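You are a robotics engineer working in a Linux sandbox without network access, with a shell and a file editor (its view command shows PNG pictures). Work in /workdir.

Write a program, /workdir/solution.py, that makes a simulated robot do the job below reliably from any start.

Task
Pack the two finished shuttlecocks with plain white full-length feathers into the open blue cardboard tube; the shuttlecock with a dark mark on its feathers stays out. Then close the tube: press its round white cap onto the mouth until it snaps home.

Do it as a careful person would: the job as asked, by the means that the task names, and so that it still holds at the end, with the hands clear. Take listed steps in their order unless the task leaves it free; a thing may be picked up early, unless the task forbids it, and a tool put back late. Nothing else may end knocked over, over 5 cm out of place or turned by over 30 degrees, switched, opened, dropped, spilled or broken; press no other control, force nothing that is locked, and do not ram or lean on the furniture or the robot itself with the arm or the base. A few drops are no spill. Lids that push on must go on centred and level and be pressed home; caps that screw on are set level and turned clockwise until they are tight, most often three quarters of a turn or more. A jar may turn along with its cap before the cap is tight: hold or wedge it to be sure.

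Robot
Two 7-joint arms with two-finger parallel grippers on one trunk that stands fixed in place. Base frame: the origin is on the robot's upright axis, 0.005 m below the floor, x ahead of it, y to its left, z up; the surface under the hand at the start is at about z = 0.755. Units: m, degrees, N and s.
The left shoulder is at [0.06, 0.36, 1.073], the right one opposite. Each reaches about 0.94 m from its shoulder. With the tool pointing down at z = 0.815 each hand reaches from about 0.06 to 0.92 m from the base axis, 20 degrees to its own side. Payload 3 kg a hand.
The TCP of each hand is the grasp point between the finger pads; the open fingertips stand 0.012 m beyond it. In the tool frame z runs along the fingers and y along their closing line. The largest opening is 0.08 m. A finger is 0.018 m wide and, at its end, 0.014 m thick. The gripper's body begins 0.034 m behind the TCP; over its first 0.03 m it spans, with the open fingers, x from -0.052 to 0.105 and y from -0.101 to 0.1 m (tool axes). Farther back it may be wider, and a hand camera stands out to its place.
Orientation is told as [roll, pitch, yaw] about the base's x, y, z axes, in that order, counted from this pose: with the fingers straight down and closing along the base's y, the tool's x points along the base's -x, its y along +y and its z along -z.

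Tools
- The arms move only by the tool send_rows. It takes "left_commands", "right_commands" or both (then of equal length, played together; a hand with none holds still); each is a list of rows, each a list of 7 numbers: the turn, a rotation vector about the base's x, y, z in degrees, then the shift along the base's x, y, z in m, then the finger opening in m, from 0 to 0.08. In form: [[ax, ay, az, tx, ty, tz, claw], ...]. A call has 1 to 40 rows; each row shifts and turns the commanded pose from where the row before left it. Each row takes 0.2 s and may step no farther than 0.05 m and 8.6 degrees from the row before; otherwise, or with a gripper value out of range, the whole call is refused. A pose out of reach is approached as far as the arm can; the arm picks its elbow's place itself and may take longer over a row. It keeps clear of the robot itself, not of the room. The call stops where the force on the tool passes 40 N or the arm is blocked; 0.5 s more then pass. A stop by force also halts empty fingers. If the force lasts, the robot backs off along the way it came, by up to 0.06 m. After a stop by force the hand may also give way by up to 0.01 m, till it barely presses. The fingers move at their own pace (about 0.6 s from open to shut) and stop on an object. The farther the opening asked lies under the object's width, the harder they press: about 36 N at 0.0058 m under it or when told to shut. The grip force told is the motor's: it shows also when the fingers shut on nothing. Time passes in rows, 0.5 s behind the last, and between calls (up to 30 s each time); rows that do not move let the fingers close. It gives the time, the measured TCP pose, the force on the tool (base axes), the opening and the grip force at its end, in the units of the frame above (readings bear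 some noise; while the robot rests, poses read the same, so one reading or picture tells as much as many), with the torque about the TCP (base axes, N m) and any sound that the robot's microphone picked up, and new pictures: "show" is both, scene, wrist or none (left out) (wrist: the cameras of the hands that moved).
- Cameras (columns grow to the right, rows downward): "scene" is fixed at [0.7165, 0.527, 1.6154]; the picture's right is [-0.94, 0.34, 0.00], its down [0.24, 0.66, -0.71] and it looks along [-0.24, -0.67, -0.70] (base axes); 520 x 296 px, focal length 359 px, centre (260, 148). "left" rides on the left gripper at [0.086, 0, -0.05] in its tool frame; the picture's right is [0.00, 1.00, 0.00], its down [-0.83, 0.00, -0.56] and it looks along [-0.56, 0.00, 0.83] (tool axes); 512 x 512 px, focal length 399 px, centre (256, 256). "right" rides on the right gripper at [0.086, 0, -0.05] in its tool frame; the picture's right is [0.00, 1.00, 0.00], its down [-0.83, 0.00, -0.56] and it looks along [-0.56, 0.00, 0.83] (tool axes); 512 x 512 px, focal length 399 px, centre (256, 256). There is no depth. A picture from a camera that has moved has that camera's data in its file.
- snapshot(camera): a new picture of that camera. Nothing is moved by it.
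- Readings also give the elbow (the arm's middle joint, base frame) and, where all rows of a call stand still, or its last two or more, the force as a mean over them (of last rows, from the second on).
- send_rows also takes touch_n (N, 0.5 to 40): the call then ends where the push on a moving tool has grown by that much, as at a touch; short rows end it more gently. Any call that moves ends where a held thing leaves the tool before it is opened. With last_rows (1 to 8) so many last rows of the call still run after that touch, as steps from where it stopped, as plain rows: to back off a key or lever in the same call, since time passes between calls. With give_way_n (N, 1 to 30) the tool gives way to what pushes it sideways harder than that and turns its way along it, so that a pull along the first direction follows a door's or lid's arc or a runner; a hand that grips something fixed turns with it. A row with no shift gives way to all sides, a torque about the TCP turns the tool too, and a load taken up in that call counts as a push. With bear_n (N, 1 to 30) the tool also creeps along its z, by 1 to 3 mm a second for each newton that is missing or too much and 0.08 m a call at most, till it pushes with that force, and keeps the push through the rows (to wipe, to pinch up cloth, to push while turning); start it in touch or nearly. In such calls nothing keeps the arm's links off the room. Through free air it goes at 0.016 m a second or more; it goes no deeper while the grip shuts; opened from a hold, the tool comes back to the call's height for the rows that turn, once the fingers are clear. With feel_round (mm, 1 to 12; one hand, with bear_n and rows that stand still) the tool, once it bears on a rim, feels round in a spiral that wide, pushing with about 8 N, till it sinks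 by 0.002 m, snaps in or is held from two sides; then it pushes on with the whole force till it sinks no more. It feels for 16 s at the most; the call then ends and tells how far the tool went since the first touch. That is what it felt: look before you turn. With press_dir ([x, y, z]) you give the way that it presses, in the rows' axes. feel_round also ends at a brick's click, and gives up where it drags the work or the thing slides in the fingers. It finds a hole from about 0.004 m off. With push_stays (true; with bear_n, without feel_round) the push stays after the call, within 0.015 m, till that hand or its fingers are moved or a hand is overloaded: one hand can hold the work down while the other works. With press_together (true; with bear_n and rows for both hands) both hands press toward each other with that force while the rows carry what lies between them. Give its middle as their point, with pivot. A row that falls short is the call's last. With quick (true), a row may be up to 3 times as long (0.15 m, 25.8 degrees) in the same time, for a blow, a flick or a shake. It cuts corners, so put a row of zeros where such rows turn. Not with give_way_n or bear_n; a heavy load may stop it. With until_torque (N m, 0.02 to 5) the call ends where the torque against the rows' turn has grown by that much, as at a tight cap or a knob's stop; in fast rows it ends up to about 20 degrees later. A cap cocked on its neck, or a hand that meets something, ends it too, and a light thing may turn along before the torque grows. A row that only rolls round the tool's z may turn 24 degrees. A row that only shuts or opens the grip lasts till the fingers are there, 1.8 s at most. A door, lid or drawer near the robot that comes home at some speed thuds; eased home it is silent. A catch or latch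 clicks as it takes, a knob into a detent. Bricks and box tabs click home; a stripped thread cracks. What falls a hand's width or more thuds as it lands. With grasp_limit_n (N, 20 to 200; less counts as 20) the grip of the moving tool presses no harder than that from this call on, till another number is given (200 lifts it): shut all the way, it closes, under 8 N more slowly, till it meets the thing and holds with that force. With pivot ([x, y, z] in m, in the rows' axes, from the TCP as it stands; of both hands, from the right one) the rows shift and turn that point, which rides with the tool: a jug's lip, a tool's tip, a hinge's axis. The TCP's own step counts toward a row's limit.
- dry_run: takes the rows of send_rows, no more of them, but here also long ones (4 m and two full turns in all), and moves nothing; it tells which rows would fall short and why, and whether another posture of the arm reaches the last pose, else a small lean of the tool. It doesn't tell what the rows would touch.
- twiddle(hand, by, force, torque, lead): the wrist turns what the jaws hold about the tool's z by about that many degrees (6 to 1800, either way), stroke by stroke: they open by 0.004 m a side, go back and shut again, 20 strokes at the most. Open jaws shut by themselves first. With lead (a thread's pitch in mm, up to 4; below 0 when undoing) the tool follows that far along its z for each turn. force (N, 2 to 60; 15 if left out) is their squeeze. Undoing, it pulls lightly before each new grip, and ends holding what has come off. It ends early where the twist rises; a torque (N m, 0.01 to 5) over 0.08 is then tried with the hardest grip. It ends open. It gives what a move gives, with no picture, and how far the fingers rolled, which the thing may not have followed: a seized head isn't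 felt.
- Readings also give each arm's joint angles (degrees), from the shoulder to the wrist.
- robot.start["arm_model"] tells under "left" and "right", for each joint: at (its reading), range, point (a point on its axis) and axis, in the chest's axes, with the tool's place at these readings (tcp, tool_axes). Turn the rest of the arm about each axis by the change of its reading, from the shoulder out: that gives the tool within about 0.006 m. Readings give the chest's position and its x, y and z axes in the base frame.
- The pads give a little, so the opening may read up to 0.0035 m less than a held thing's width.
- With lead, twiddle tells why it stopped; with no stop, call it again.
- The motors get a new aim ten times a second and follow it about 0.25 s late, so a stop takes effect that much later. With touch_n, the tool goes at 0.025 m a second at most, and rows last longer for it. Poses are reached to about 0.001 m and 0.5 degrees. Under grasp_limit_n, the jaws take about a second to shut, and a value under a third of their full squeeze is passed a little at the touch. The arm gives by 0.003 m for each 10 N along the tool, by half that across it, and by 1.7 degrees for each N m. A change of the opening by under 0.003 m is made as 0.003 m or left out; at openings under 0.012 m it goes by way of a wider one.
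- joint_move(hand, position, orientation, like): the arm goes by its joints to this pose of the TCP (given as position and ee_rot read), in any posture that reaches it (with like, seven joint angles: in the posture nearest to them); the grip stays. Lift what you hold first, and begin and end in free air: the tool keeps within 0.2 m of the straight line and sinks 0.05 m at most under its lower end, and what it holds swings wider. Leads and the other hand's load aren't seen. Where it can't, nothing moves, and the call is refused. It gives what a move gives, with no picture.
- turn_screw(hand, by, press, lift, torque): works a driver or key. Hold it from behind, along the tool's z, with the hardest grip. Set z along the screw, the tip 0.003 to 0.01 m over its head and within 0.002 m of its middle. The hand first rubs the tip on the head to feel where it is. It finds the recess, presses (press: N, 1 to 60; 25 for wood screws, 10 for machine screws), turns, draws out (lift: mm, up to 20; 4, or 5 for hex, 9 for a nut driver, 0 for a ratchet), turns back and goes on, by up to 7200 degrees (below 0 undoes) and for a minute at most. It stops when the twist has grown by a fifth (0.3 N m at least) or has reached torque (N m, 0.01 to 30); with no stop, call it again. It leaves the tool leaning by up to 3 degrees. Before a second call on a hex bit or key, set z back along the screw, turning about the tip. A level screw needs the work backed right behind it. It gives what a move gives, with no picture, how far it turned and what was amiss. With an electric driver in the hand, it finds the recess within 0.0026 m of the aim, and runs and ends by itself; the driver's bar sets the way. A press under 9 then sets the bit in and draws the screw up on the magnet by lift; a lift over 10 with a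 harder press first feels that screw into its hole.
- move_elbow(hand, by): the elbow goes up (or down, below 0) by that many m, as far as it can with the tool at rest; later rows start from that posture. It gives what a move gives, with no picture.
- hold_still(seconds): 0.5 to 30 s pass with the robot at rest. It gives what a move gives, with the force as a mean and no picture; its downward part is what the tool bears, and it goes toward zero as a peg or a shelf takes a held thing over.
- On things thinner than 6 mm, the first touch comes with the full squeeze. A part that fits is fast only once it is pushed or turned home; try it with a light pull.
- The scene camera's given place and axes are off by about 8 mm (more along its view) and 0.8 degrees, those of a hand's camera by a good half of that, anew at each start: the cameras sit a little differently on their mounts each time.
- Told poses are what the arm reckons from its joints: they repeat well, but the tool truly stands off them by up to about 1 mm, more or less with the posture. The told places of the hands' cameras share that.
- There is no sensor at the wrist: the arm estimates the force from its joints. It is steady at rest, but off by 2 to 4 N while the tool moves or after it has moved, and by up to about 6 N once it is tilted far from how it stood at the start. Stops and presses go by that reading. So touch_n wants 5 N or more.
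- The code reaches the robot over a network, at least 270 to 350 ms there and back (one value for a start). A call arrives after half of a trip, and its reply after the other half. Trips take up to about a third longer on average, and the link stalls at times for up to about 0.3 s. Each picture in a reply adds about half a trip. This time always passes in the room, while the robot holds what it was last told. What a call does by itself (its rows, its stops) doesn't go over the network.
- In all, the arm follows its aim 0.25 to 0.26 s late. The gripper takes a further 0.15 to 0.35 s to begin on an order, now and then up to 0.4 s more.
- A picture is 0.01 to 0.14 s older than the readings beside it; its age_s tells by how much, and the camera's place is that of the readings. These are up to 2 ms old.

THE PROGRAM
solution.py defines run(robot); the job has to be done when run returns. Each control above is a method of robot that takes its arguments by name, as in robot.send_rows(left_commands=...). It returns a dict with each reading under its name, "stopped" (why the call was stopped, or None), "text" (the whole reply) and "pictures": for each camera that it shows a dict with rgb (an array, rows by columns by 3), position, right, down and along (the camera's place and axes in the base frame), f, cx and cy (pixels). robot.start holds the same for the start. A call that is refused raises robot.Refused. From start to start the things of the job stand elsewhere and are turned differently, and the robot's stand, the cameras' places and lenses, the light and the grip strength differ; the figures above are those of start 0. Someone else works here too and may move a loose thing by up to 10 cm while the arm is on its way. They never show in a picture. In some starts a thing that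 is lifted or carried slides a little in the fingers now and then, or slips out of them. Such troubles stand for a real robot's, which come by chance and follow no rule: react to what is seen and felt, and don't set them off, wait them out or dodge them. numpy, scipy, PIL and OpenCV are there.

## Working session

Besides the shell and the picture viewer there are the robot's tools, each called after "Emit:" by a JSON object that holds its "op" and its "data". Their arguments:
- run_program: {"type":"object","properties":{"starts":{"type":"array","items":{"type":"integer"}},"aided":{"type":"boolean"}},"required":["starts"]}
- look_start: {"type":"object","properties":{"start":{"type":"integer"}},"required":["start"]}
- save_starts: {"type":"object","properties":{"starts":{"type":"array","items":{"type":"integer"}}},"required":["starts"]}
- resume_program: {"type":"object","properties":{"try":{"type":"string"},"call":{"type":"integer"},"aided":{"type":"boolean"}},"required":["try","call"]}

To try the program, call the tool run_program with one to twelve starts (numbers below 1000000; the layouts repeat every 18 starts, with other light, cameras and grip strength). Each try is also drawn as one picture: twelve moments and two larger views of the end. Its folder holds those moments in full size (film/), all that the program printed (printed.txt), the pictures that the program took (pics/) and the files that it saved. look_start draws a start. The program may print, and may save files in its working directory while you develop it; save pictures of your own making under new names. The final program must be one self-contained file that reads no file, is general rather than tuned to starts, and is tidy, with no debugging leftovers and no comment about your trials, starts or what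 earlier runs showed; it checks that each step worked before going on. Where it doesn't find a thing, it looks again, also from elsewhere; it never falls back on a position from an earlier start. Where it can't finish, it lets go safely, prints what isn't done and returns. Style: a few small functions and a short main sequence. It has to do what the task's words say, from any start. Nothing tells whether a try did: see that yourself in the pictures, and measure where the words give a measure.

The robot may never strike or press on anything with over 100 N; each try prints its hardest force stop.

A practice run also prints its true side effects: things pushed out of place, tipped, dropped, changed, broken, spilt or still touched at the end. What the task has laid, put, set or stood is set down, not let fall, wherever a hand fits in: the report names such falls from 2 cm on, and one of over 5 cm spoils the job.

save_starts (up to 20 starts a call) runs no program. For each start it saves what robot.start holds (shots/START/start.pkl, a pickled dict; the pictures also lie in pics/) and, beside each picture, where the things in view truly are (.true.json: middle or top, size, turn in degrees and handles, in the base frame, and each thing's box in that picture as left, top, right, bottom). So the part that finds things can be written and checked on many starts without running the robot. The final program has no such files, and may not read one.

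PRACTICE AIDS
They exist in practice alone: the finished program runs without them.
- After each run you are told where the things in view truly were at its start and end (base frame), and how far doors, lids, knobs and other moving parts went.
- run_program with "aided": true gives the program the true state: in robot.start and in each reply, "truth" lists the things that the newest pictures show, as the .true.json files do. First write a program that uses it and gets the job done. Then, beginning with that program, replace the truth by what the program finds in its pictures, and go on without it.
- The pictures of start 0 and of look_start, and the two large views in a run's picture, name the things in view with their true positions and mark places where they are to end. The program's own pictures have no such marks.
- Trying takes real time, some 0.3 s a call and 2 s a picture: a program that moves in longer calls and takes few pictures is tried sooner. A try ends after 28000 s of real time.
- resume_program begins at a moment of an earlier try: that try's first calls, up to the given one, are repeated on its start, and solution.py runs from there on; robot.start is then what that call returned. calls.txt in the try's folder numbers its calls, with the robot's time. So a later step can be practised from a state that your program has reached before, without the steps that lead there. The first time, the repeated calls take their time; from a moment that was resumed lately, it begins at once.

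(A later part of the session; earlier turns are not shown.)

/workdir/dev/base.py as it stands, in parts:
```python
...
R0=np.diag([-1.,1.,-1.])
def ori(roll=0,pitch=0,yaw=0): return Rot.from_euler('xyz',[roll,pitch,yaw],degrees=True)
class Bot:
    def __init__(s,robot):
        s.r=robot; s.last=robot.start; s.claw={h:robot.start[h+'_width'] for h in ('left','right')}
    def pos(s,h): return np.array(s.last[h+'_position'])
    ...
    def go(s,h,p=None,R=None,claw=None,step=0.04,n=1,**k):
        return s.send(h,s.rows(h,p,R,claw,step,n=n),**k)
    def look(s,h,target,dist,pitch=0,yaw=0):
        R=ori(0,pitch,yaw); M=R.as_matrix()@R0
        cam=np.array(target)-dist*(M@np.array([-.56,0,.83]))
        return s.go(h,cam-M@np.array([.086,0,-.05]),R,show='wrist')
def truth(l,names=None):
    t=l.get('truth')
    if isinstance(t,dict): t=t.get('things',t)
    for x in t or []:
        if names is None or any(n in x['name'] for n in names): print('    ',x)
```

Emit:
{"op": "run_program", "data": {"starts": [0], "aided": true}}

```text
start 0: the program ran to its end; ended at 26 s after 8 calls; force stops 0; side effects: none; picture: runs/002_start0/film.png
truly, at the start (base frame, m): shuttlecock middle [0.488, 0.161, 0.797], turned -38.0 degrees; shuttlecock tube middle [0.775, -0.131, 0.87], turned 76.0 degrees; shuttlecock middle [0.567, -0.033, 0.797], turned -56.0 degrees
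truly, at the end (base frame, m): shuttlecock middle [0.488, 0.161, 0.797], turned -38.0 degrees; shuttlecock tube middle [0.775, -0.131, 0.87], turned 76.0 degrees; shuttlecock middle [0.567, -0.033, 0.797], turned -56.0 degrees; waste tray middle [0.757, 0.217, 0.772], turned -92.0 degrees; tube cap middle [0.578, -0.148, 0.762], turned -92.0 degrees; feather middle [0.564, -0.402, 0.774], turned -177.0 degrees; feather middle [0.54, -0.402, 0.773], turned 173.0 degrees; feather middle [0.541, -0.384, 0.772], turned 156.0 degrees; feather middle [0.577, -0.393, 0.771], turned 170.0 degrees; feather middle [0.556, -0.374, 0.769], turned -156.0 degrees; feather middle [0.544, -0.411, 0.767], turned 124.0 degrees; feather middle [0.566, -0.398, 0.769], turned 150.0 degrees; feather middle [0.543, -0.224, 0.757], turned -56.0 degrees; feather middle [0.512, -0.391, 0.765], turned -124.0 degrees; feather middle [0.561, -0.385, 0.764], turned -159.0 degrees; feather middle [0.529, -0.366, 0.766], turned 152.0 degrees
aw': -92.0, 'tilt': 0, 'foot_top_z': [0.755, 0.769]}
19.7 left [0.4505, -0.0009, 1.0504] [0.1, 0.0, 0.2] F [0.8, 0.2, 1.5] T [-0.23, 0.03, -0.08] w 0.08 0.1 None ["left joints allow a turn about the tool's z of: [250.0, -70.0]"]
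21.9 left [0.5239, 0.1612, 0.9134] [-0.3, 30.0, -0.2] F [0.9, -0.1, 0.1] T [-0.09, -0.16, -0.16] w 0.08 0.1 None ["left joints allow a turn about the tool's z of: [270.0, -110.0]"]
     {'name': 'shuttlecock', 'centre': [0.488, 0.161, 0.797], 'size': [0.065, 0.065, 0.085], 'yaw': -38.0, 'tilt': 0, 'foot_top_z': [0.755, 0.84]}
     {'name': 'shuttlecock tube', 'centre': [0.775, -0.131, 0.87], 'size': [0.073, 0.073, 0.23], 'yaw': 76.0, 'tilt': 0, 'foot_top_z': [0.755, 0.985]}
     {'name': 'shuttlecock', 'centre': [0.567, -0.033, 0.797], 'size': [0.065, 0.065, 0.085], 'yaw': -56.0, 'tilt': 0, 'foot_top_z': [0.755, 0.84]}
     {'name': 'tube cap', 'centre': [0.578, -0.148, 0.762], 'size': [0.08, 0.08, 0.014], 'yaw': -92.0, 'tilt': 0, 'foot_top_z': [0.755, 0.769]}
25.2 left [0.415, 0.1619, 0.8942] [0.0, -24.9, 0.1] F [0.0, 0.5, 0.8] T [-0.18, 0.09, 0.0] w 0.08 0.0 None ["left joints allow a turn about the tool's z of: [300.0, -20.0]"]
     {'name': 'shuttlecock', 'centre': [0.488, 0.161, 0.797], 'size': [0.065, 0.065, 0.085], 'yaw': -38.0, 'tilt': 0, 'foot_top_z': [0.755, 0.84]}
     {'name': 'shuttlecock tube', 'centre': [0.775, -0.131, 0.87], 'size': [0.073, 0.073, 0.23], 'yaw': 76.0, 'tilt': 0, 'foot_top_z': [0.755, 0.985]}
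     {'name': 'shuttlecock', 'centre': [0.567, -0.033, 0.797], 'size': [0.065, 0.065, 0.085], 'yaw': -56.0, 'tilt': 0, 'foot_top_z': [0.755, 0.84]}
     {'name': 'tube cap', 'centre': [0.578, -0.148, 0.762], 'size': [0.08, 0.08, 0.014], 'yaw': -92.0, 'tilt': 0, 'foot_top_z': [0.755, 0.769]}
t: 25.2
left_position: [0.415, 0.1619, 0.8942]
left_ee_rot: [0.0, -24.9, 0.1]
left_wrist_force: [0.0, 0.5, 0.8]
left_ft_torque: [-0.18, 0.09, 0.0]
left_width: 0.08
left_grasp_force: 0.0
left_joint angles: [2.4, -5.5, 19.7, 159.6, -72.5, 7.9, 93.3]
left_elbow: [0.1061, 0.33, 1.3951]
right_position: [0.5008, -0.3997, 1.1997]
right_ee_rot: [-0.1, 0.1, 0.2]
right_wrist_force: [-0.1, 0.1, 0.3]
right_ft_torque: [0.02, 0.07, 0.34]
right_width: 0.08
right_grasp_force: 0.1
right_joint angles: [9.0, -21.8, -11.8, 122.0, -4.5, 79.5, -1.3]
right_elbow: [0.0211, -0.383, 1.3959]
left joints allow a turn about the tool's z of: [300.0, -20.0]
chest position: [0.0, 0.0001, 1.073]
chest axes: [[1.0, 0.0, 0.0], [0.0, 1.0, 0.0], [0.0, 0.0, 1.0]]
```

```bash
cd /workdir; ls runs/002_start0 runs/002_start0/pics; grep -v "^  " runs/002_start0/printed.txt | head -10 | cut -c1-300; cat > dev/mont.py <<'E'
import sys,cv2,numpy as np
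out,cols,size=sys.argv[1],int(sys.argv[2]),int(sys.argv[3]); ims=[]
for f in sys.argv[4:]:
    im=cv2.imread(f); s=size/max(im.shape[:2]); im=cv2.resize(im,None,fx=s,fy=s,interpolation=cv2.INTER_AREA if s<1 else cv2.INTER_CUBIC)
    cv2.putText(im,'/'.join(f.split('/')[-3:])[-36:-4].replace('pics/',''),(3,12),0,.4,(0,255,255),1); ims.append(im)
H=max(i.shape[0] for i in ims); W=max(i.shape[1] for i in ims)
o=np.zeros((H*((len(ims)+cols-1)//cols),W*cols,3),np.uint8)
for k,i in enumerate(ims): o[k//cols*H:k//cols*H+i.shape[0],k%cols*W:k%cols*W+i.shape[1]]=i
cv2.imwrite(out,o)
E
python3 dev/mont.py dev/m.png 3 512 runs/002_start0/pics/00[1-9]*.png
```

```text
runs/002_start0:
calls.txt
film
film.png
pics
printed.txt
solution.py

runs/002_start0/pics:
000_left.json
000_left.png
000_right.json
000_right.png
000_scene.json
000_scene.png
001_right.json
001_right.png
002_right.json
002_right.png
005_left.json
005_left.png
007_left.json
007_left.png
010_left.json
010_left.png
011_left.json
011_left.png
[{'name': 'shuttlecock', 'centre': [0.488, 0.161, 0.797], 'size': [0.065, 0.065, 0.085], 'yaw': -38.0, 'tilt': 0, 'foot_top_z': [0.755, 0.84]}, {'name': 'shuttlecock tube', 'centre': [0.775, -0.131, 0.87], 'size': [0.073, 0.073, 0.23], 'yaw': 76.0, 'tilt': 0, 'foot_top_z': [0.755, 0.985]}, {'name': 
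4.5 right [0.562, -0.7988, 1.0419] [0.0, -0.1, 0.0] F [-0.6, 0.7, -1.0] T [-0.11, -0.07, 0.08] w 0.08 0.0 None ["right joints allow a turn about the tool's z of: [190.0, -170.0]"]
7.2 right [0.5304, -0.8808, 1.0421] [0.2, 0.0, -60.1] F [-0.4, 0.5, -1.0] T [0.03, 0.02, 0.15] w 0.08 0.1 None ["right joints allow a turn about the tool's z of: [130.0, -220.0]"]
10.9 right [0.5007, -0.3989, 1.1993] [-0.4, 0.2, 0.3] F [1.3, 0.1, -0.2] T [-0.19, 0.23, 0.19] w 0.08 0.0 None ["right joints allow a turn about the tool's z of: [130.0, -260.0]"]
13.4 left [0.5857, 0.0359, 1.2436] [-0.1, 22.7, 0.0] F [-0.2, 0.2, 0.6] T [-0.07, -0.21, -0.12] w 0.08 0.0 None ['left hand out of reach, approached as far as the arm can: row 5 (row 5: the arm is stretched; short by 0.036 m and 6.0 degrees)', "left joints allow a turn about the tool's z of: [250.0,
16.2 left [0.6054, -0.0965, 0.9869] [0.0, 28.2, -0.1] F [1.1, 0.4, -1.0] T [-0.18, 0.02, -0.01] w 0.08 0.0 None ['left hand out of reach, approached as far as the arm can: row 9 (row 9: the arm is stretched; short by 0.036 m and 1.0 degrees)', "left joints allow a turn about the tool's z of: [250.0,
19.7 left [0.4505, -0.0009, 1.0504] [0.1, 0.0, 0.2] F [0.8, 0.2, 1.5] T [-0.23, 0.03, -0.08] w 0.08 0.1 None ["left joints allow a turn about the tool's z of: [250.0, -70.0]"]
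21.9 left [0.5239, 0.1612, 0.9134] [-0.3, 30.0, -0.2] F [0.9, -0.1, 0.1] T [-0.09, -0.16, -0.16] w 0.08 0.1 None ["left joints allow a turn about the tool's z of: [270.0, -110.0]"]
25.2 left [0.415, 0.1619, 0.8942] [0.0, -24.9, 0.1] F [0.0, 0.5, 0.8] T [-0.18, 0.09, 0.0] w 0.08 0.0 None ["left joints allow a turn about the tool's z of: [300.0, -20.0]"]
t: 25.2
```

View /workdir/dev/m.png

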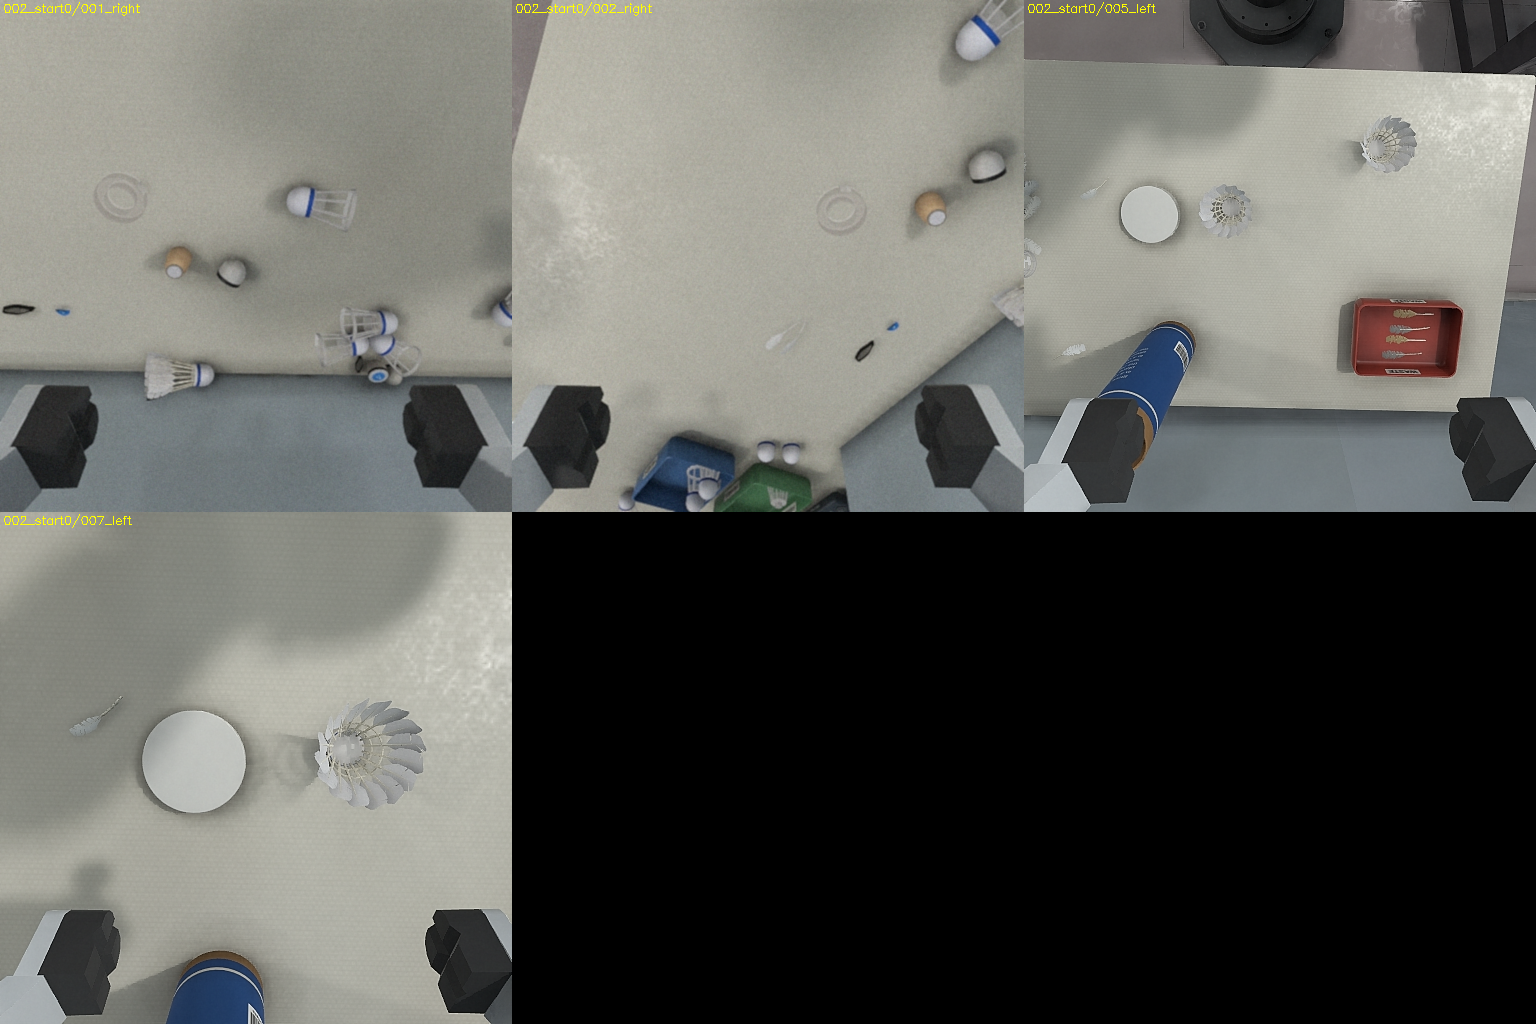

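```bash
cd /workdir; python3 -c "
import cv2,numpy as np
p='runs/002_start0/pics/'
a=cv2.resize(cv2.imread(p+'001_right.png')[325:425,130:230],(512,512),interpolation=cv2.INTER_CUBIC)
b=cv2.resize(cv2.imread(p+'007_left.png')[180:320,125:265],(512,512),interpolation=cv2.INTER_CUBIC)
cv2.imwrite('dev/m.png',np.vstack([np.hstack([a,b]),np.hstack([cv2.imread(p+'010_left.png'),cv2.imread(p+'011_left.png')])]))
"
```

```text
(no output)
```

View /workdir/dev/m.png

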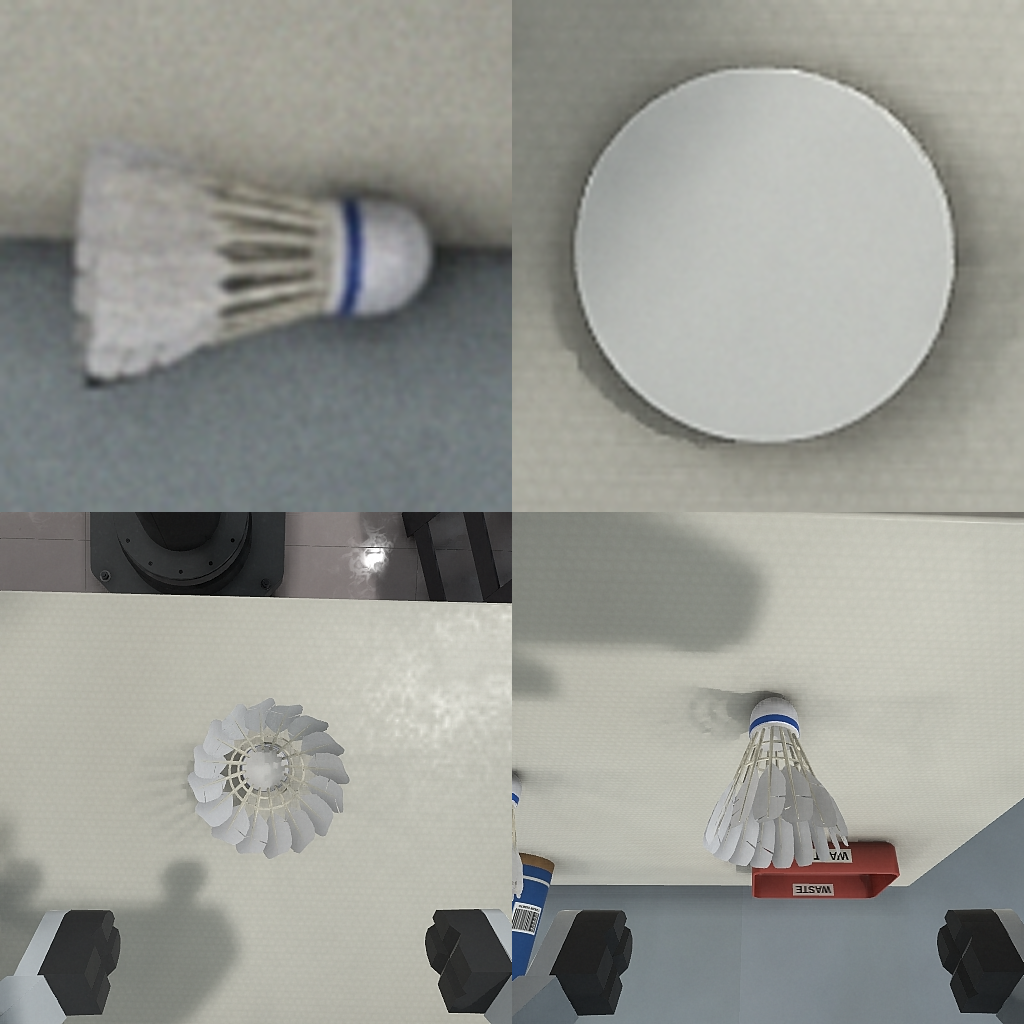

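View /workdir/runs/002_start0/film.png

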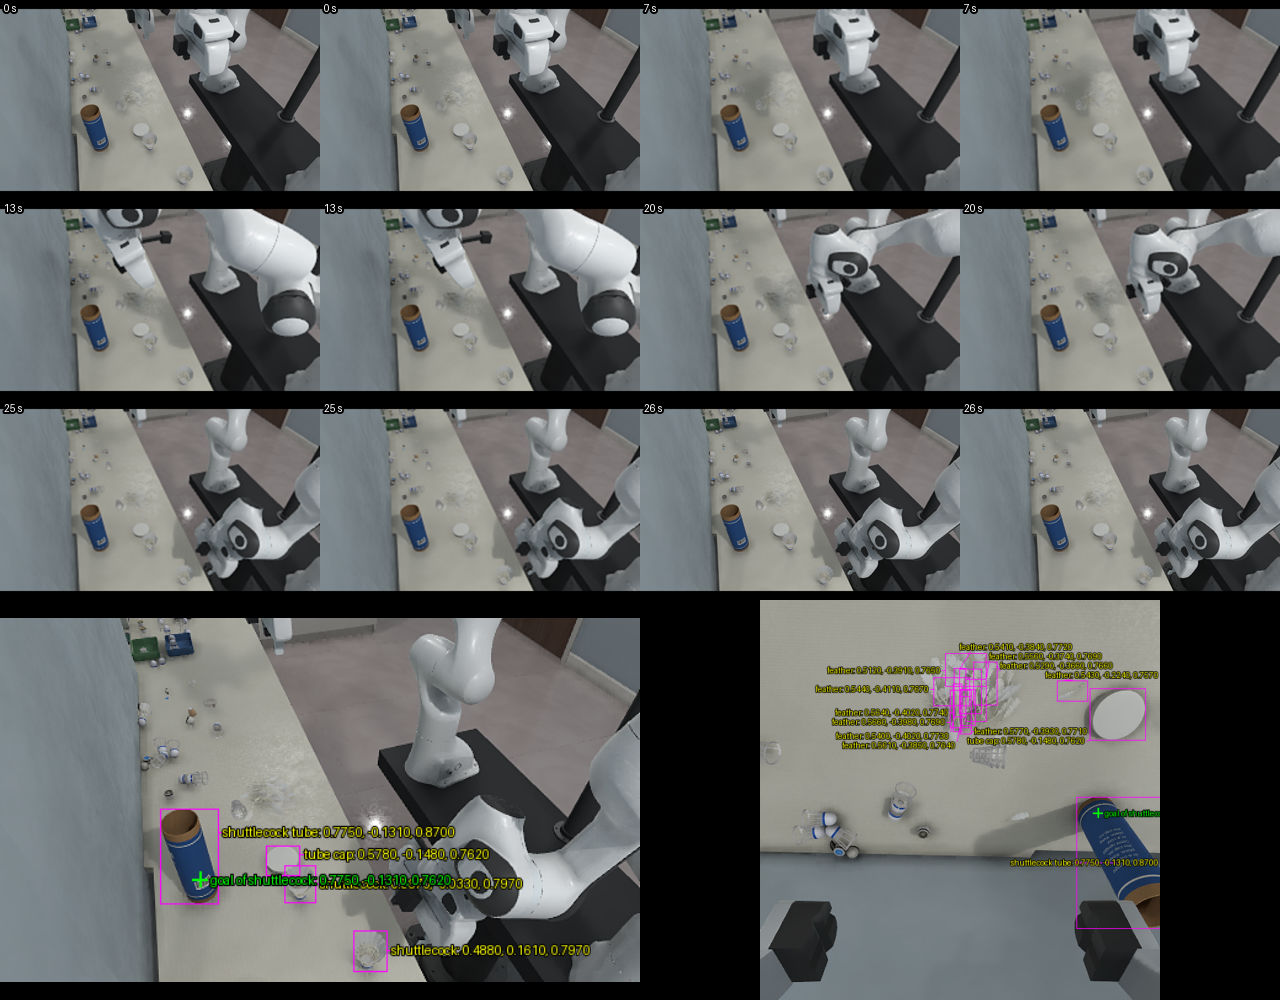

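```bash
cd /workdir; cat > dev/a.py <<'E'
import pickle,json,numpy as np,cv2
from base import *
np.set_printoptions(precision=4,suppress=True)
for s in range(18):
    d=pickle.load(open(f'shots/{s}/start.pkl','rb'))
    o=[s]
    for h in ('left','right'):
        M=ori(*d[h+'_ee_rot']).as_matrix()@R0; p=d['pictures'][h]
        o+=[M.T@(p['position']-d[h+'_position']),M.T@p['along'],p['f']]
    print(*o,d['pictures']['scene']['f'],d['pictures']['scene']['rgb'].shape[:2])
c=json.load(open('runs/002_start0/pics/007_left.json')); print(c)
def bp(c,u,v,z):
    r=np.array(c['along'])+np.array(c['right'])*(u-c['cx'])/c['f']+np.array(c['down'])*(v-c['cy'])/c['f']
    return np.array(c['position'])+r*(z-c['position'][2])/r[2]
k=140/512
print([bp(c,125+(u-512)*k,180+v*k,.769) for u,v in [(575,250),(955,250),(765,68),(765,442)]])
c=json.load(open('shots/1/pics/000_left.json'))
print(bp(c,50,291,.741),bp(c,336,280,.741),bp(c,360,152,0.005),bp(c,500,145,0.005))
E
PYTHONPATH=dev python3 dev/a.py; python3 dev/mont.py dev/m.png 3 520 shots/{9,10,11,12,13,14,15,16,17}/pics/000_scene.png
```

```text
Traceback (most recent call last):
  File "/workdir/dev/a.py", line 1, in <module>
    import pickle,json,numpy as np,cv2
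ModuleNotFoundError: No module named 'cv2'
```

View /workdir/dev/m.png

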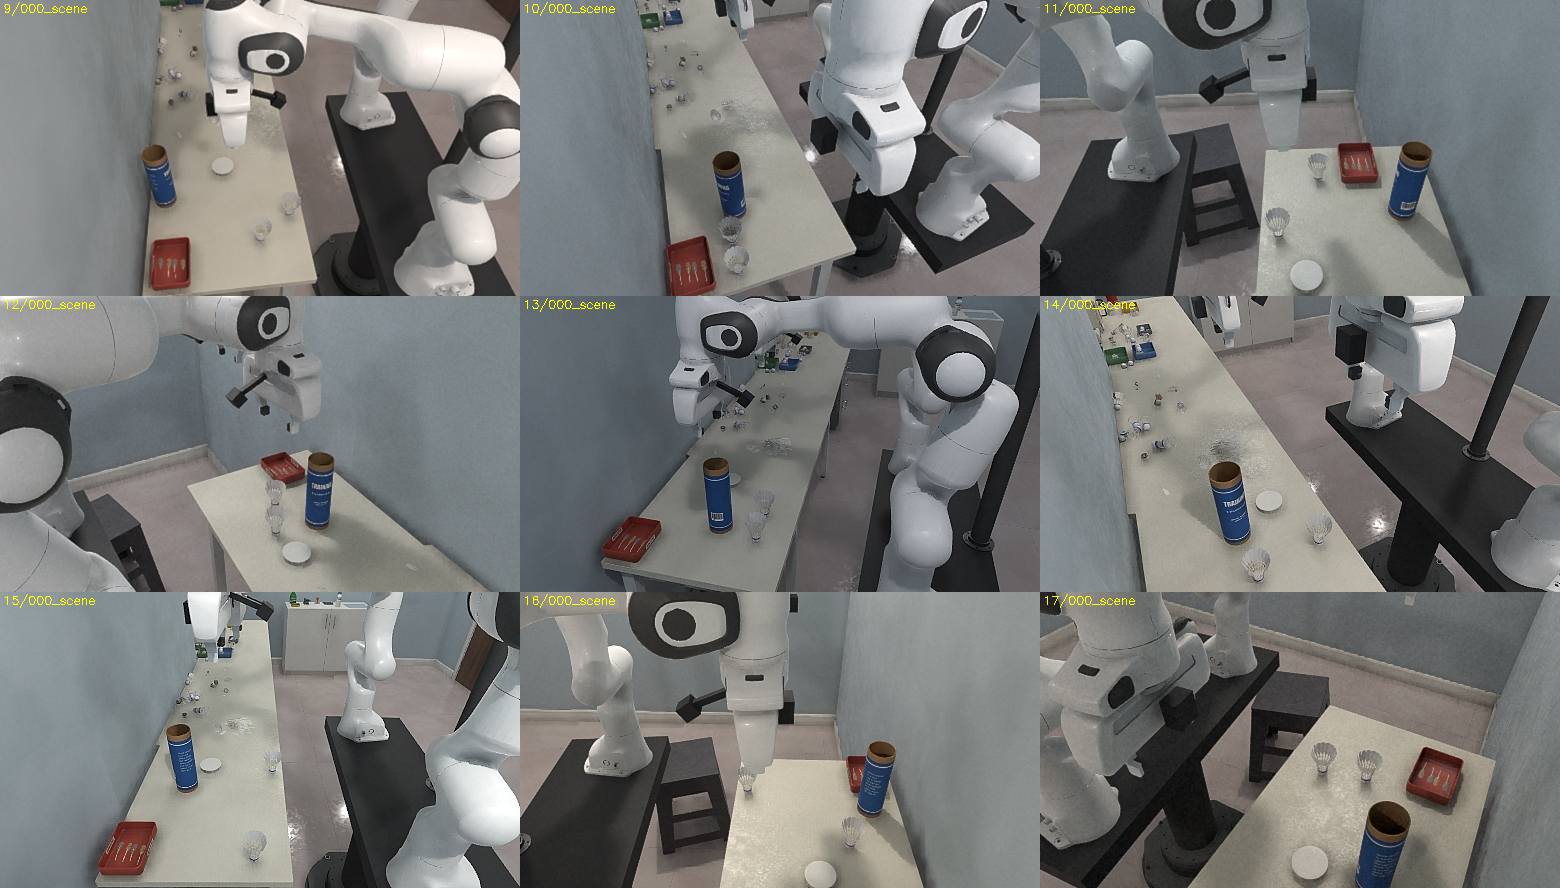

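```bash
cd /workdir; python3 dev/a.py
```

```text
0 [ 0.0866 -0.001  -0.0498] [-0.5638 -0.0007  0.8259] 398.8 [ 0.0866  0.0003 -0.0504] [-0.5635 -0.0009  0.8261] 398.8 359.1 (296, 520)
1 [ 0.0861 -0.0006 -0.0501] [-0.5639  0.0002  0.8259] 398.8 [ 0.0867  0.0004 -0.0506] [-0.563  -0.0004  0.8264] 398.8 406.6 (296, 520)
2 [ 0.0862 -0.0008 -0.0502] [-0.5633  0.0002  0.8263] 398.8 [ 0.0867  0.0004 -0.0506] [-0.5623 -0.0007  0.827 ] 398.8 333.3 (296, 520)
3 [ 0.0864 -0.0009 -0.05  ] [-0.5629 -0.0007  0.8265] 398.8 [ 0.0867  0.0006 -0.0507] [-0.5623 -0.0014  0.827 ] 398.8 354.5 (296, 520)
4 [ 0.0869 -0.001  -0.0495] [-0.5632  0.0011  0.8263] 398.8 [ 0.0869  0.0003 -0.0507] [-0.5633  0.0004  0.8263] 398.8 406.6 (296, 520)
5 [ 0.0862 -0.0006 -0.05  ] [-0.5605 -0.0001  0.8282] 398.8 [ 0.0868  0.0003 -0.0512] [-0.56   -0.0006  0.8286] 398.8 301.9 (296, 520)
6 [ 0.0865 -0.001  -0.0503] [-0.5616 -0.0006  0.8274] 398.8 [ 0.0869  0.0005 -0.0505] [-0.5623 -0.0002  0.8269] 398.8 406.6 (296, 520)
7 [ 0.0862 -0.0006 -0.0504] [-0.5617  0.0003  0.8273] 398.8 [ 0.0867  0.0006 -0.0509] [-0.561  -0.0003  0.8279] 398.8 355.3 (296, 520)
8 [ 0.0864 -0.0007 -0.05  ] [-0.5636 -0.0001  0.826 ] 398.8 [ 0.0867  0.0003 -0.0507] [-0.5639  0.0002  0.8258] 398.8 377.5 (296, 520)
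9 [ 0.0863 -0.0007 -0.0502] [-0.5615  0.0007  0.8275] 398.8 [ 0.0867  0.0003 -0.0509] [-0.5616  0.0003  0.8274] 398.8 406.6 (296, 520)
10 [ 0.0863 -0.001  -0.05  ] [-0.5609  0.0016  0.8279] 398.8 [ 0.087   0.0005 -0.0506] [-0.5616  0.0006  0.8274] 398.8 317.7 (296, 520)
11 [ 0.0864 -0.001  -0.0501] [-0.563   0.0004  0.8265] 398.8 [ 0.0867  0.0004 -0.0507] [-0.5628  0.0002  0.8266] 398.8 368.6 (296, 520)
12 [ 0.0862 -0.0007 -0.0503] [-0.5613  0.0023  0.8276] 398.8 [ 0.0867  0.0004 -0.0507] [-0.5615  0.0023  0.8274] 398.8 406.6 (296, 520)
13 [ 0.0863 -0.0007 -0.0502] [-0.5613 -0.0007  0.8277] 398.8 [ 0.0865  0.0004 -0.0508] [-0.5609 -0.0009  0.8279] 398.8 406.6 (296, 520)
14 [ 0.0863 -0.0011 -0.0504] [-0.5623 -0.0013  0.8269] 398.8 [ 0.087   0.0002 -0.0507] [-0.562 -0.002  0.827] 398.8 340.6 (296, 520)
15 [ 0.0863 -0.0011 -0.0498] [-0.5632  0.0006  0.8263] 398.8 [ 0.0866  0.0006 -0.0506] [-0.5631  0.0008  0.8264] 398.8 297.2 (296, 520)
16 [ 0.0863 -0.0007 -0.0501] [-0.5627  0.0003  0.8267] 398.8 [ 0.0867  0.0001 -0.0508] [-0.5626  0.0002  0.8267] 398.8 359.7 (296, 520)
17 [ 0.0861 -0.0009 -0.0504] [-0.561   0.0006  0.8278] 398.8 [ 0.0866  0.0002 -0.0509] [-0.5606 -0.0002  0.8281] 398.8 406.6 (296, 520)
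{'position': [0.5529, -0.0972, 1.0723], 'right': [0.0035, 1.0, -0.0018], 'down': [0.9944, -0.0033, 0.1054], 'along': [0.1054, -0.0022, -0.9944], 'f': 398.8, 'cx': 256.0, 'cy': 256.0, 'age_s': 0.038}
[array([ 0.5789, -0.1847,  0.769 ]), array([ 0.5792, -0.1054,  0.769 ]), array([ 0.5414, -0.1443,  0.769 ]), array([ 0.6198, -0.1459,  0.769 ])]
[ 0.9337 -0.2149  0.741 ] [0.9084 0.3171 0.741 ] [0.9309 0.5234 0.005 ] [0.9072 0.99   0.005 ]
```

```bash
cd /workdir; sed -i "s/extra=\[x for x in l\['text'\].split('\\\\n') if not x.startswith(('left_','right_','chest','t:','truth'))\]/extra=[x for x in l['text'].split('\\\\n') if not x.startswith(('left_','right_','chest','t:','truth','left joints','right joints'))]/" dev/base.py; grep extra= dev/base.py
cat dev/base.py > solution.py; cat >> solution.py <<'E'
def run(robot):
    b=Bot(robot); h='left'
    T=np.array([.622,.153,.979])
    b.look('right',[.622,.153,1.0],.3,-45,70)
    for k,s in enumerate([[.436,.275,.834],[.434,.036,.834]]):
        if k==1: b.go('right',[.5,-.3,1.1],ori())
        s=np.array(s)
        b.go(h,s+[0,0,.06],ori(),.08)
        b.go(h,s+[0,0,-.008],ori(),step=.015,show='wrist')
        for w in ([.066,.06,.055] if k==0 else [0]):
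            b.go(h,claw=w,n=4,grasp_limit_n=20)
        truth(b.go(h,s+[0,0,.25],ori(),show='wrist'),['shut','cap'])
        b.go(h,T+[0,0,.1],ori())
        if k==0: robot.snapshot(camera='right')
        truth(b.go(h,T+[0,0,.016],ori(),step=.01,touch_n=6,show='wrist'),['shut'])
        if k==0: robot.snapshot(camera='right')
        truth(b.go(h,claw=.08,n=4,show='wrist'),['shut'])
        b.go(h,T+[0,0,.1],ori())
        truth(b.look(h,T,.17,34,0),['shut'])
        b.go(h,[.45,.1,1.1],ori())
    truth(b.look('right',[.65,-.1,.76],.25,0,0),['cap'])
E
```

```text
        extra=[x for x in l['text'].split('\n') if not x.startswith(('left_','right_','chest','t:','truth','left joints','right joints'))]
```

Emit:
{"op": "run_program", "data": {"starts": [7], "aided": true}}

```text
start 7: the program crashed; ended at 0 s after 1 calls; force stops 0; side effects: none; picture: runs/003_start7/film.png
truly, at the start (base frame, m): shuttlecock middle [0.436, 0.275, 0.791], turned 155.0 degrees; shuttlecock tube middle [0.622, 0.153, 0.864], turned -113.0 degrees; shuttlecock middle [0.434, 0.036, 0.791], turned 52.0 degrees
truly, at the end (base frame, m): shuttlecock middle [0.436, 0.275, 0.791], turned 155.0 degrees; shuttlecock tube middle [0.622, 0.153, 0.864], turned -113.0 degrees; shuttlecock middle [0.434, 0.036, 0.791], turned 52.0 degrees
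Traceback (most recent call last):
  File "solution.py", line 36, in run
    b.look('right',[.622,.153,1.0],.3,-45,70)
    ~~~~~~^^^^^^^^^^^^^^^^^^^^^^^^^^^^^^^^^^^
  File "solution.py", line 27, in look
    return s.go(h,cam-M@np.array([.086,0,-.05]),R,show='wrist')
           ~~~~^^^^^^^^^^^^^^^^^^^^^^^^^^^^^^^^^^^^^^^^^^^^^^^^
  File "solution.py", line 23, in go
    return s.send(h,s.rows(h,p,R,claw,step,n=n),**k)
           ~~~~~~^^^^^^^^^^^^^^^^^^^^^^^^^^^^^^^^^^^
  File "solution.py", line 17, in send
    s.last=s.r.send_rows(**{h+'_commands':rows},**k); s.rep(h); return s.last
           ~~~~~~~~~~~~~^^^^^^^^^^^^^^^^^^^^^^^^^^^^
Refused: 0.0801 is not a number from 0 to 0.08
```

```bash
cd /workdir; sed -i "s/h:robot.start\[h+'_width'\]/h:min(.08,robot.start[h+'_width'])/" dev/base.py solution.py;  sed -i "s/print('    ',x)/print('    ',*x.values())/" dev/base.py solution.py
```

```text
(no output)
```

Emit:
{"op": "run_program", "data": {"starts": [7], "aided": true}}

```text
start 7: the program ran to its end; ended at 60 s after 27 calls; force stops 0; side effects: none; picture: runs/004_start7/film.png
truly, at the start (base frame, m): shuttlecock middle [0.436, 0.275, 0.791], turned 155.0 degrees; shuttlecock tube middle [0.622, 0.153, 0.864], turned -113.0 degrees; shuttlecock middle [0.434, 0.036, 0.791], turned 52.0 degrees
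truly, at the end (base frame, m): shuttlecock middle [0.623, 0.153, 0.795], turned 162.0 degrees; shuttlecock tube middle [0.622, 0.153, 0.864], turned -113.0 degrees; shuttlecock middle [0.622, 0.154, 0.82], turned 54.0 degrees; tube cap middle [0.661, -0.091, 0.756], turned -84.0 degrees; feather middle [0.552, -0.241, 0.751], turned -48.0 degrees
 [-2.2, -1.3, 0.6] T [0.07, -0.06, -0.03] w 0.0801 0.1 None []
36.4 left [0.4334, 0.0364, 0.8942] [-0.1, 0.0, 0.0] F [-1.0, 0.9, -2.0] T [-0.02, -0.09, -0.01] w 0.0799 0.2 None []
38.1 left [0.4343, 0.0355, 0.8268] [-0.1, 0.0, 0.0] F [0.5, 0.1, -1.8] T [0.01, 0.02, 0.02] w 0.0799 0.1 None []
40.7 left [0.4343, 0.0357, 0.8266] [-0.1, 0.0, 0.0] F [0.5, 0.2, -1.6] T [0.0, 0.03, 0.0] w 0.066 19.6 None []
43.0 left [0.4345, 0.0353, 1.0846] [-0.1, 0.1, 0.0] F [0.4, -0.1, -0.4] T [0.05, 0.0, 0.0] w 0.066 19.5 None []
     shuttlecock [0.623, 0.153, 0.795] [0.065, 0.065, 0.085] 162.0 1 [0.752, 0.839]
     shuttlecock tube [0.622, 0.153, 0.864] [0.073, 0.073, 0.23] -113.0 0 [0.749, 0.979]
     shuttlecock [0.435, 0.036, 1.049] [0.065, 0.065, 0.085] 52.0 0 [1.007, 1.092]
     tube cap [0.661, -0.091, 0.756] [0.08, 0.08, 0.014] -84.0 0 [0.749, 0.763]
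45.3 left [0.6219, 0.1538, 1.0784] [0.1, -0.2, -0.1] F [1.0, -0.1, -2.0] T [-0.01, 0.1, 0.06] w 0.066 19.5 None []
49.4 left [0.6212, 0.1526, 0.9951] [0.1, -0.2, -0.1] F [-0.3, 0.9, -0.7] T [-0.08, 0.0, 0.07] w 0.066 19.4 None []
     shuttlecock [0.623, 0.153, 0.795] [0.065, 0.065, 0.085] 162.0 1 [0.752, 0.839]
     shuttlecock tube [0.622, 0.153, 0.864] [0.073, 0.073, 0.23] -113.0 0 [0.749, 0.979]
     shuttlecock [0.622, 0.153, 0.96] [0.065, 0.065, 0.085] 52.0 0 [0.917, 1.003]
51.4 left [0.6212, 0.1526, 0.9952] [0.1, -0.2, 0.4] F [-0.5, 0.3, -1.2] T [-0.05, 0.0, 0.03] w 0.0799 0.1 None []
     shuttlecock [0.623, 0.153, 0.795] [0.065, 0.065, 0.085] 162.0 1 [0.752, 0.839]
     shuttlecock tube [0.622, 0.153, 0.864] [0.073, 0.073, 0.23] -113.0 0 [0.749, 0.979]
     shuttlecock [0.622, 0.154, 0.82] [0.065, 0.065, 0.085] 54.0 1 [0.777, 0.864]
52.9 left [0.623, 0.1527, 1.0792] [-0.2, 0.1, -0.1] F [-0.3, 0.2, -1.6] T [-0.1, -0.09, -0.03] w 0.0799 0.0 None []
54.9 left [0.6646, 0.1528, 1.0588] [0.1, 33.9, 0.0] F [0.5, 0.8, -0.6] T [-0.08, 0.24, 0.08] w 0.0799 0.0 None []
     shuttlecock [0.623, 0.153, 0.795] [0.065, 0.065, 0.085] 162.0 1 [0.752, 0.839]
     shuttlecock tube [0.622, 0.153, 0.864] [0.073, 0.073, 0.23] -113.0 0 [0.749, 0.979]
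     shuttlecock [0.622, 0.154, 0.82] [0.065, 0.065, 0.085] 54.0 1 [0.777, 0.864]
57.4 left [0.45, 0.1, 1.1006] [0.0, -0.1, -0.1] F [-1.0, -1.3, -0.4] T [0.17, -0.18, 0.02] w 0.0799 0.1 None []
59.9 right [0.5957, -0.099, 0.916] [-0.2, 0.4, 0.0] F [-1.5, -0.7, -0.1] T [0.06, -0.39, -0.03] w 0.0801 0.0 None []
     tube cap [0.661, -0.091, 0.756] [0.08, 0.08, 0.014] -84.0 0 [0.749, 0.763]
```

```bash
cd /workdir; grep -v "^  " runs/004_start7/printed.txt | head -10; python3 dev/mont.py dev/m.png 4 400 $(ls runs/004_start7/pics/*.png | grep -v 000_)
```

```text
2.9 right [0.554, -0.0327, 1.0833] [-0.2, -45.4, 70.1] F [0.3, 0.4, -1.3] T [-0.07, -0.11, -0.01] w 0.0801 0.1 None []
5.7 left [0.4363, 0.2752, 0.8942] [0.0, -0.1, 0.1] F [-0.8, -0.1, 0.7] T [0.09, -0.05, 0.01] w 0.0801 0.0 None []
7.6 left [0.4358, 0.2753, 0.8259] [0.0, 0.0, 0.0] F [-0.1, -0.4, -1.3] T [0.06, 0.04, -0.01] w 0.0801 0.1 None []
9.8 left [0.4358, 0.2754, 0.8261] [0.0, 0.0, 0.0] F [0.0, -0.2, -1.3] T [0.05, 0.06, -0.02] w 0.0658 0.0 None []
11.6 left [0.4358, 0.2754, 0.8261] [0.0, 0.0, 0.0] F [0.0, -0.1, -1.3] T [0.04, 0.06, -0.01] w 0.0649 20.1 None []
13.2 left [0.4358, 0.2754, 0.826] [0.0, 0.0, 0.0] F [0.1, -0.2, -1.3] T [0.05, 0.08, 0.0] w 0.0649 19.4 None []
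15.4 left [0.4353, 0.2753, 1.0847] [0.0, 0.0, 0.0] F [-0.4, 0.9, -1.3] T [0.0, -0.03, 0.05] w 0.0649 19.4 None []
17.6 left [0.6223, 0.1519, 1.0788] [0.0, -0.1, 0.0] F [-0.7, 1.9, -1.4] T [-0.14, -0.09, 0.03] w 0.0649 19.0 None []
22.2 left [0.6227, 0.1535, 0.9949] [0.0, 0.0, 0.0] F [-0.5, 0.9, 0.7] T [-0.04, -0.15, 0.09] w 0.0649 19.9 None []
24.8 left [0.6228, 0.1532, 0.9948] [0.0, 0.0, 0.0] F [-0.5, 0.8, 0.8] T [-0.06, -0.14, 0.09] w 0.0799 0.1 None []
```

View /workdir/dev/m.png

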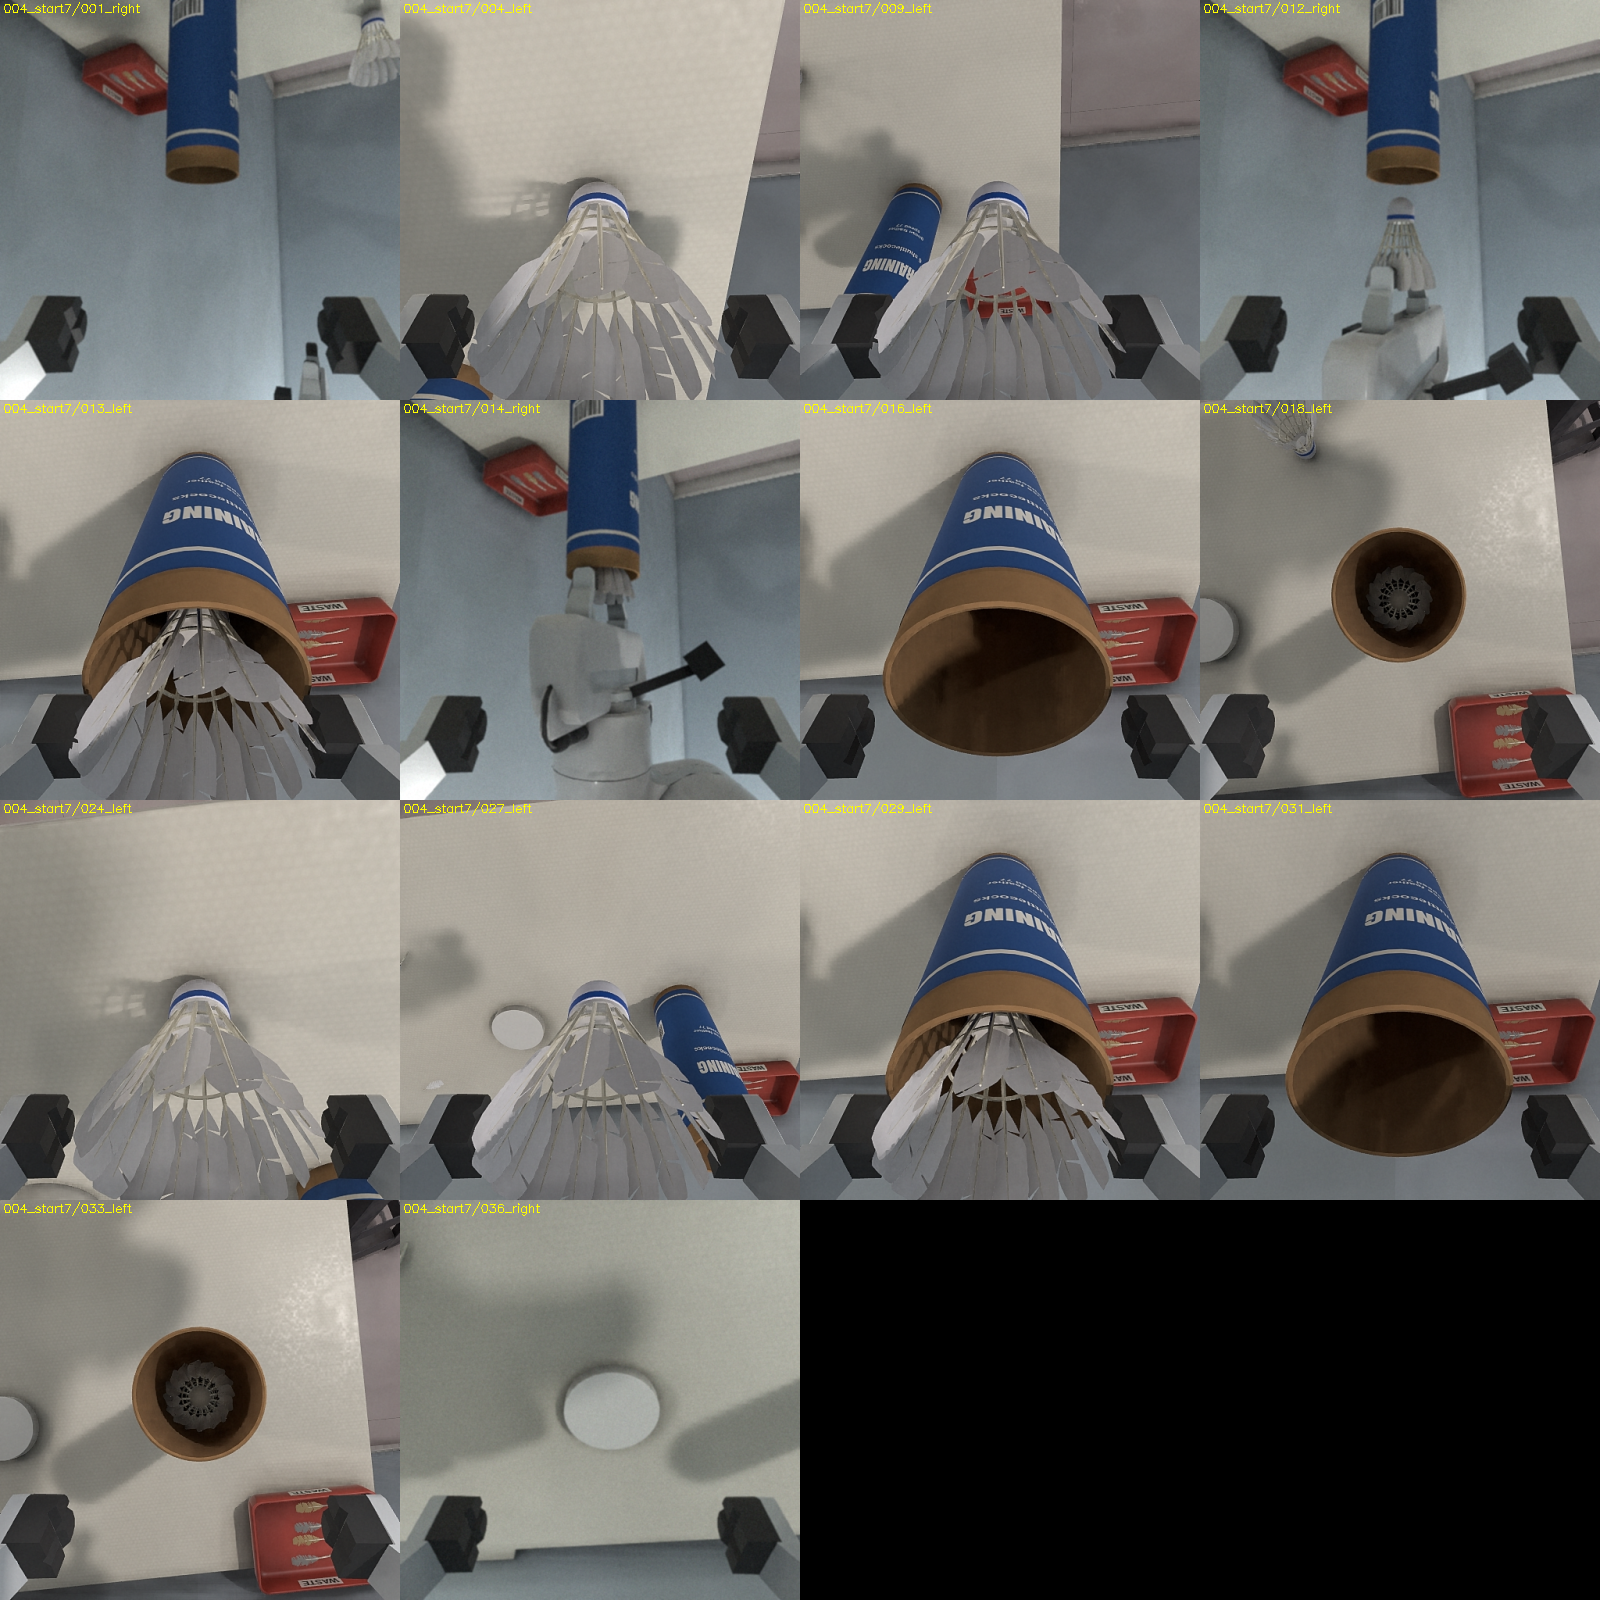

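```bash
cd /workdir; tail -3 runs/004_start7/calls.txt; cat dev/base.py > solution.py; cat >> solution.py <<'E'
def run(robot):
    b=Bot(robot); h='right'
    C=np.array([.661,-.091,.749])
    b.go('left',[.45,.35,1.15],ori())
    for off in [0,-.014,-.018]:
        b.go(h,C+[off,0,.035],ori(),.08)
        b.go(h,C+[off,0,.032],ori(),.08)
        truth(b.go(h,C+[off,0,.0145],ori(),step=.002,touch_n=6,show='wrist'),['cap'])
    truth(b.go(h,claw=.06,n=4,grasp_limit_n=20,show='wrist'),['cap'])
    truth(b.go(h,C+[off,0,.045],ori(),show='wrist'),['cap'])
E
```

```text
25 54.9 s send_rows
26 57.4 s send_rows
27 59.9 s send_rows
```

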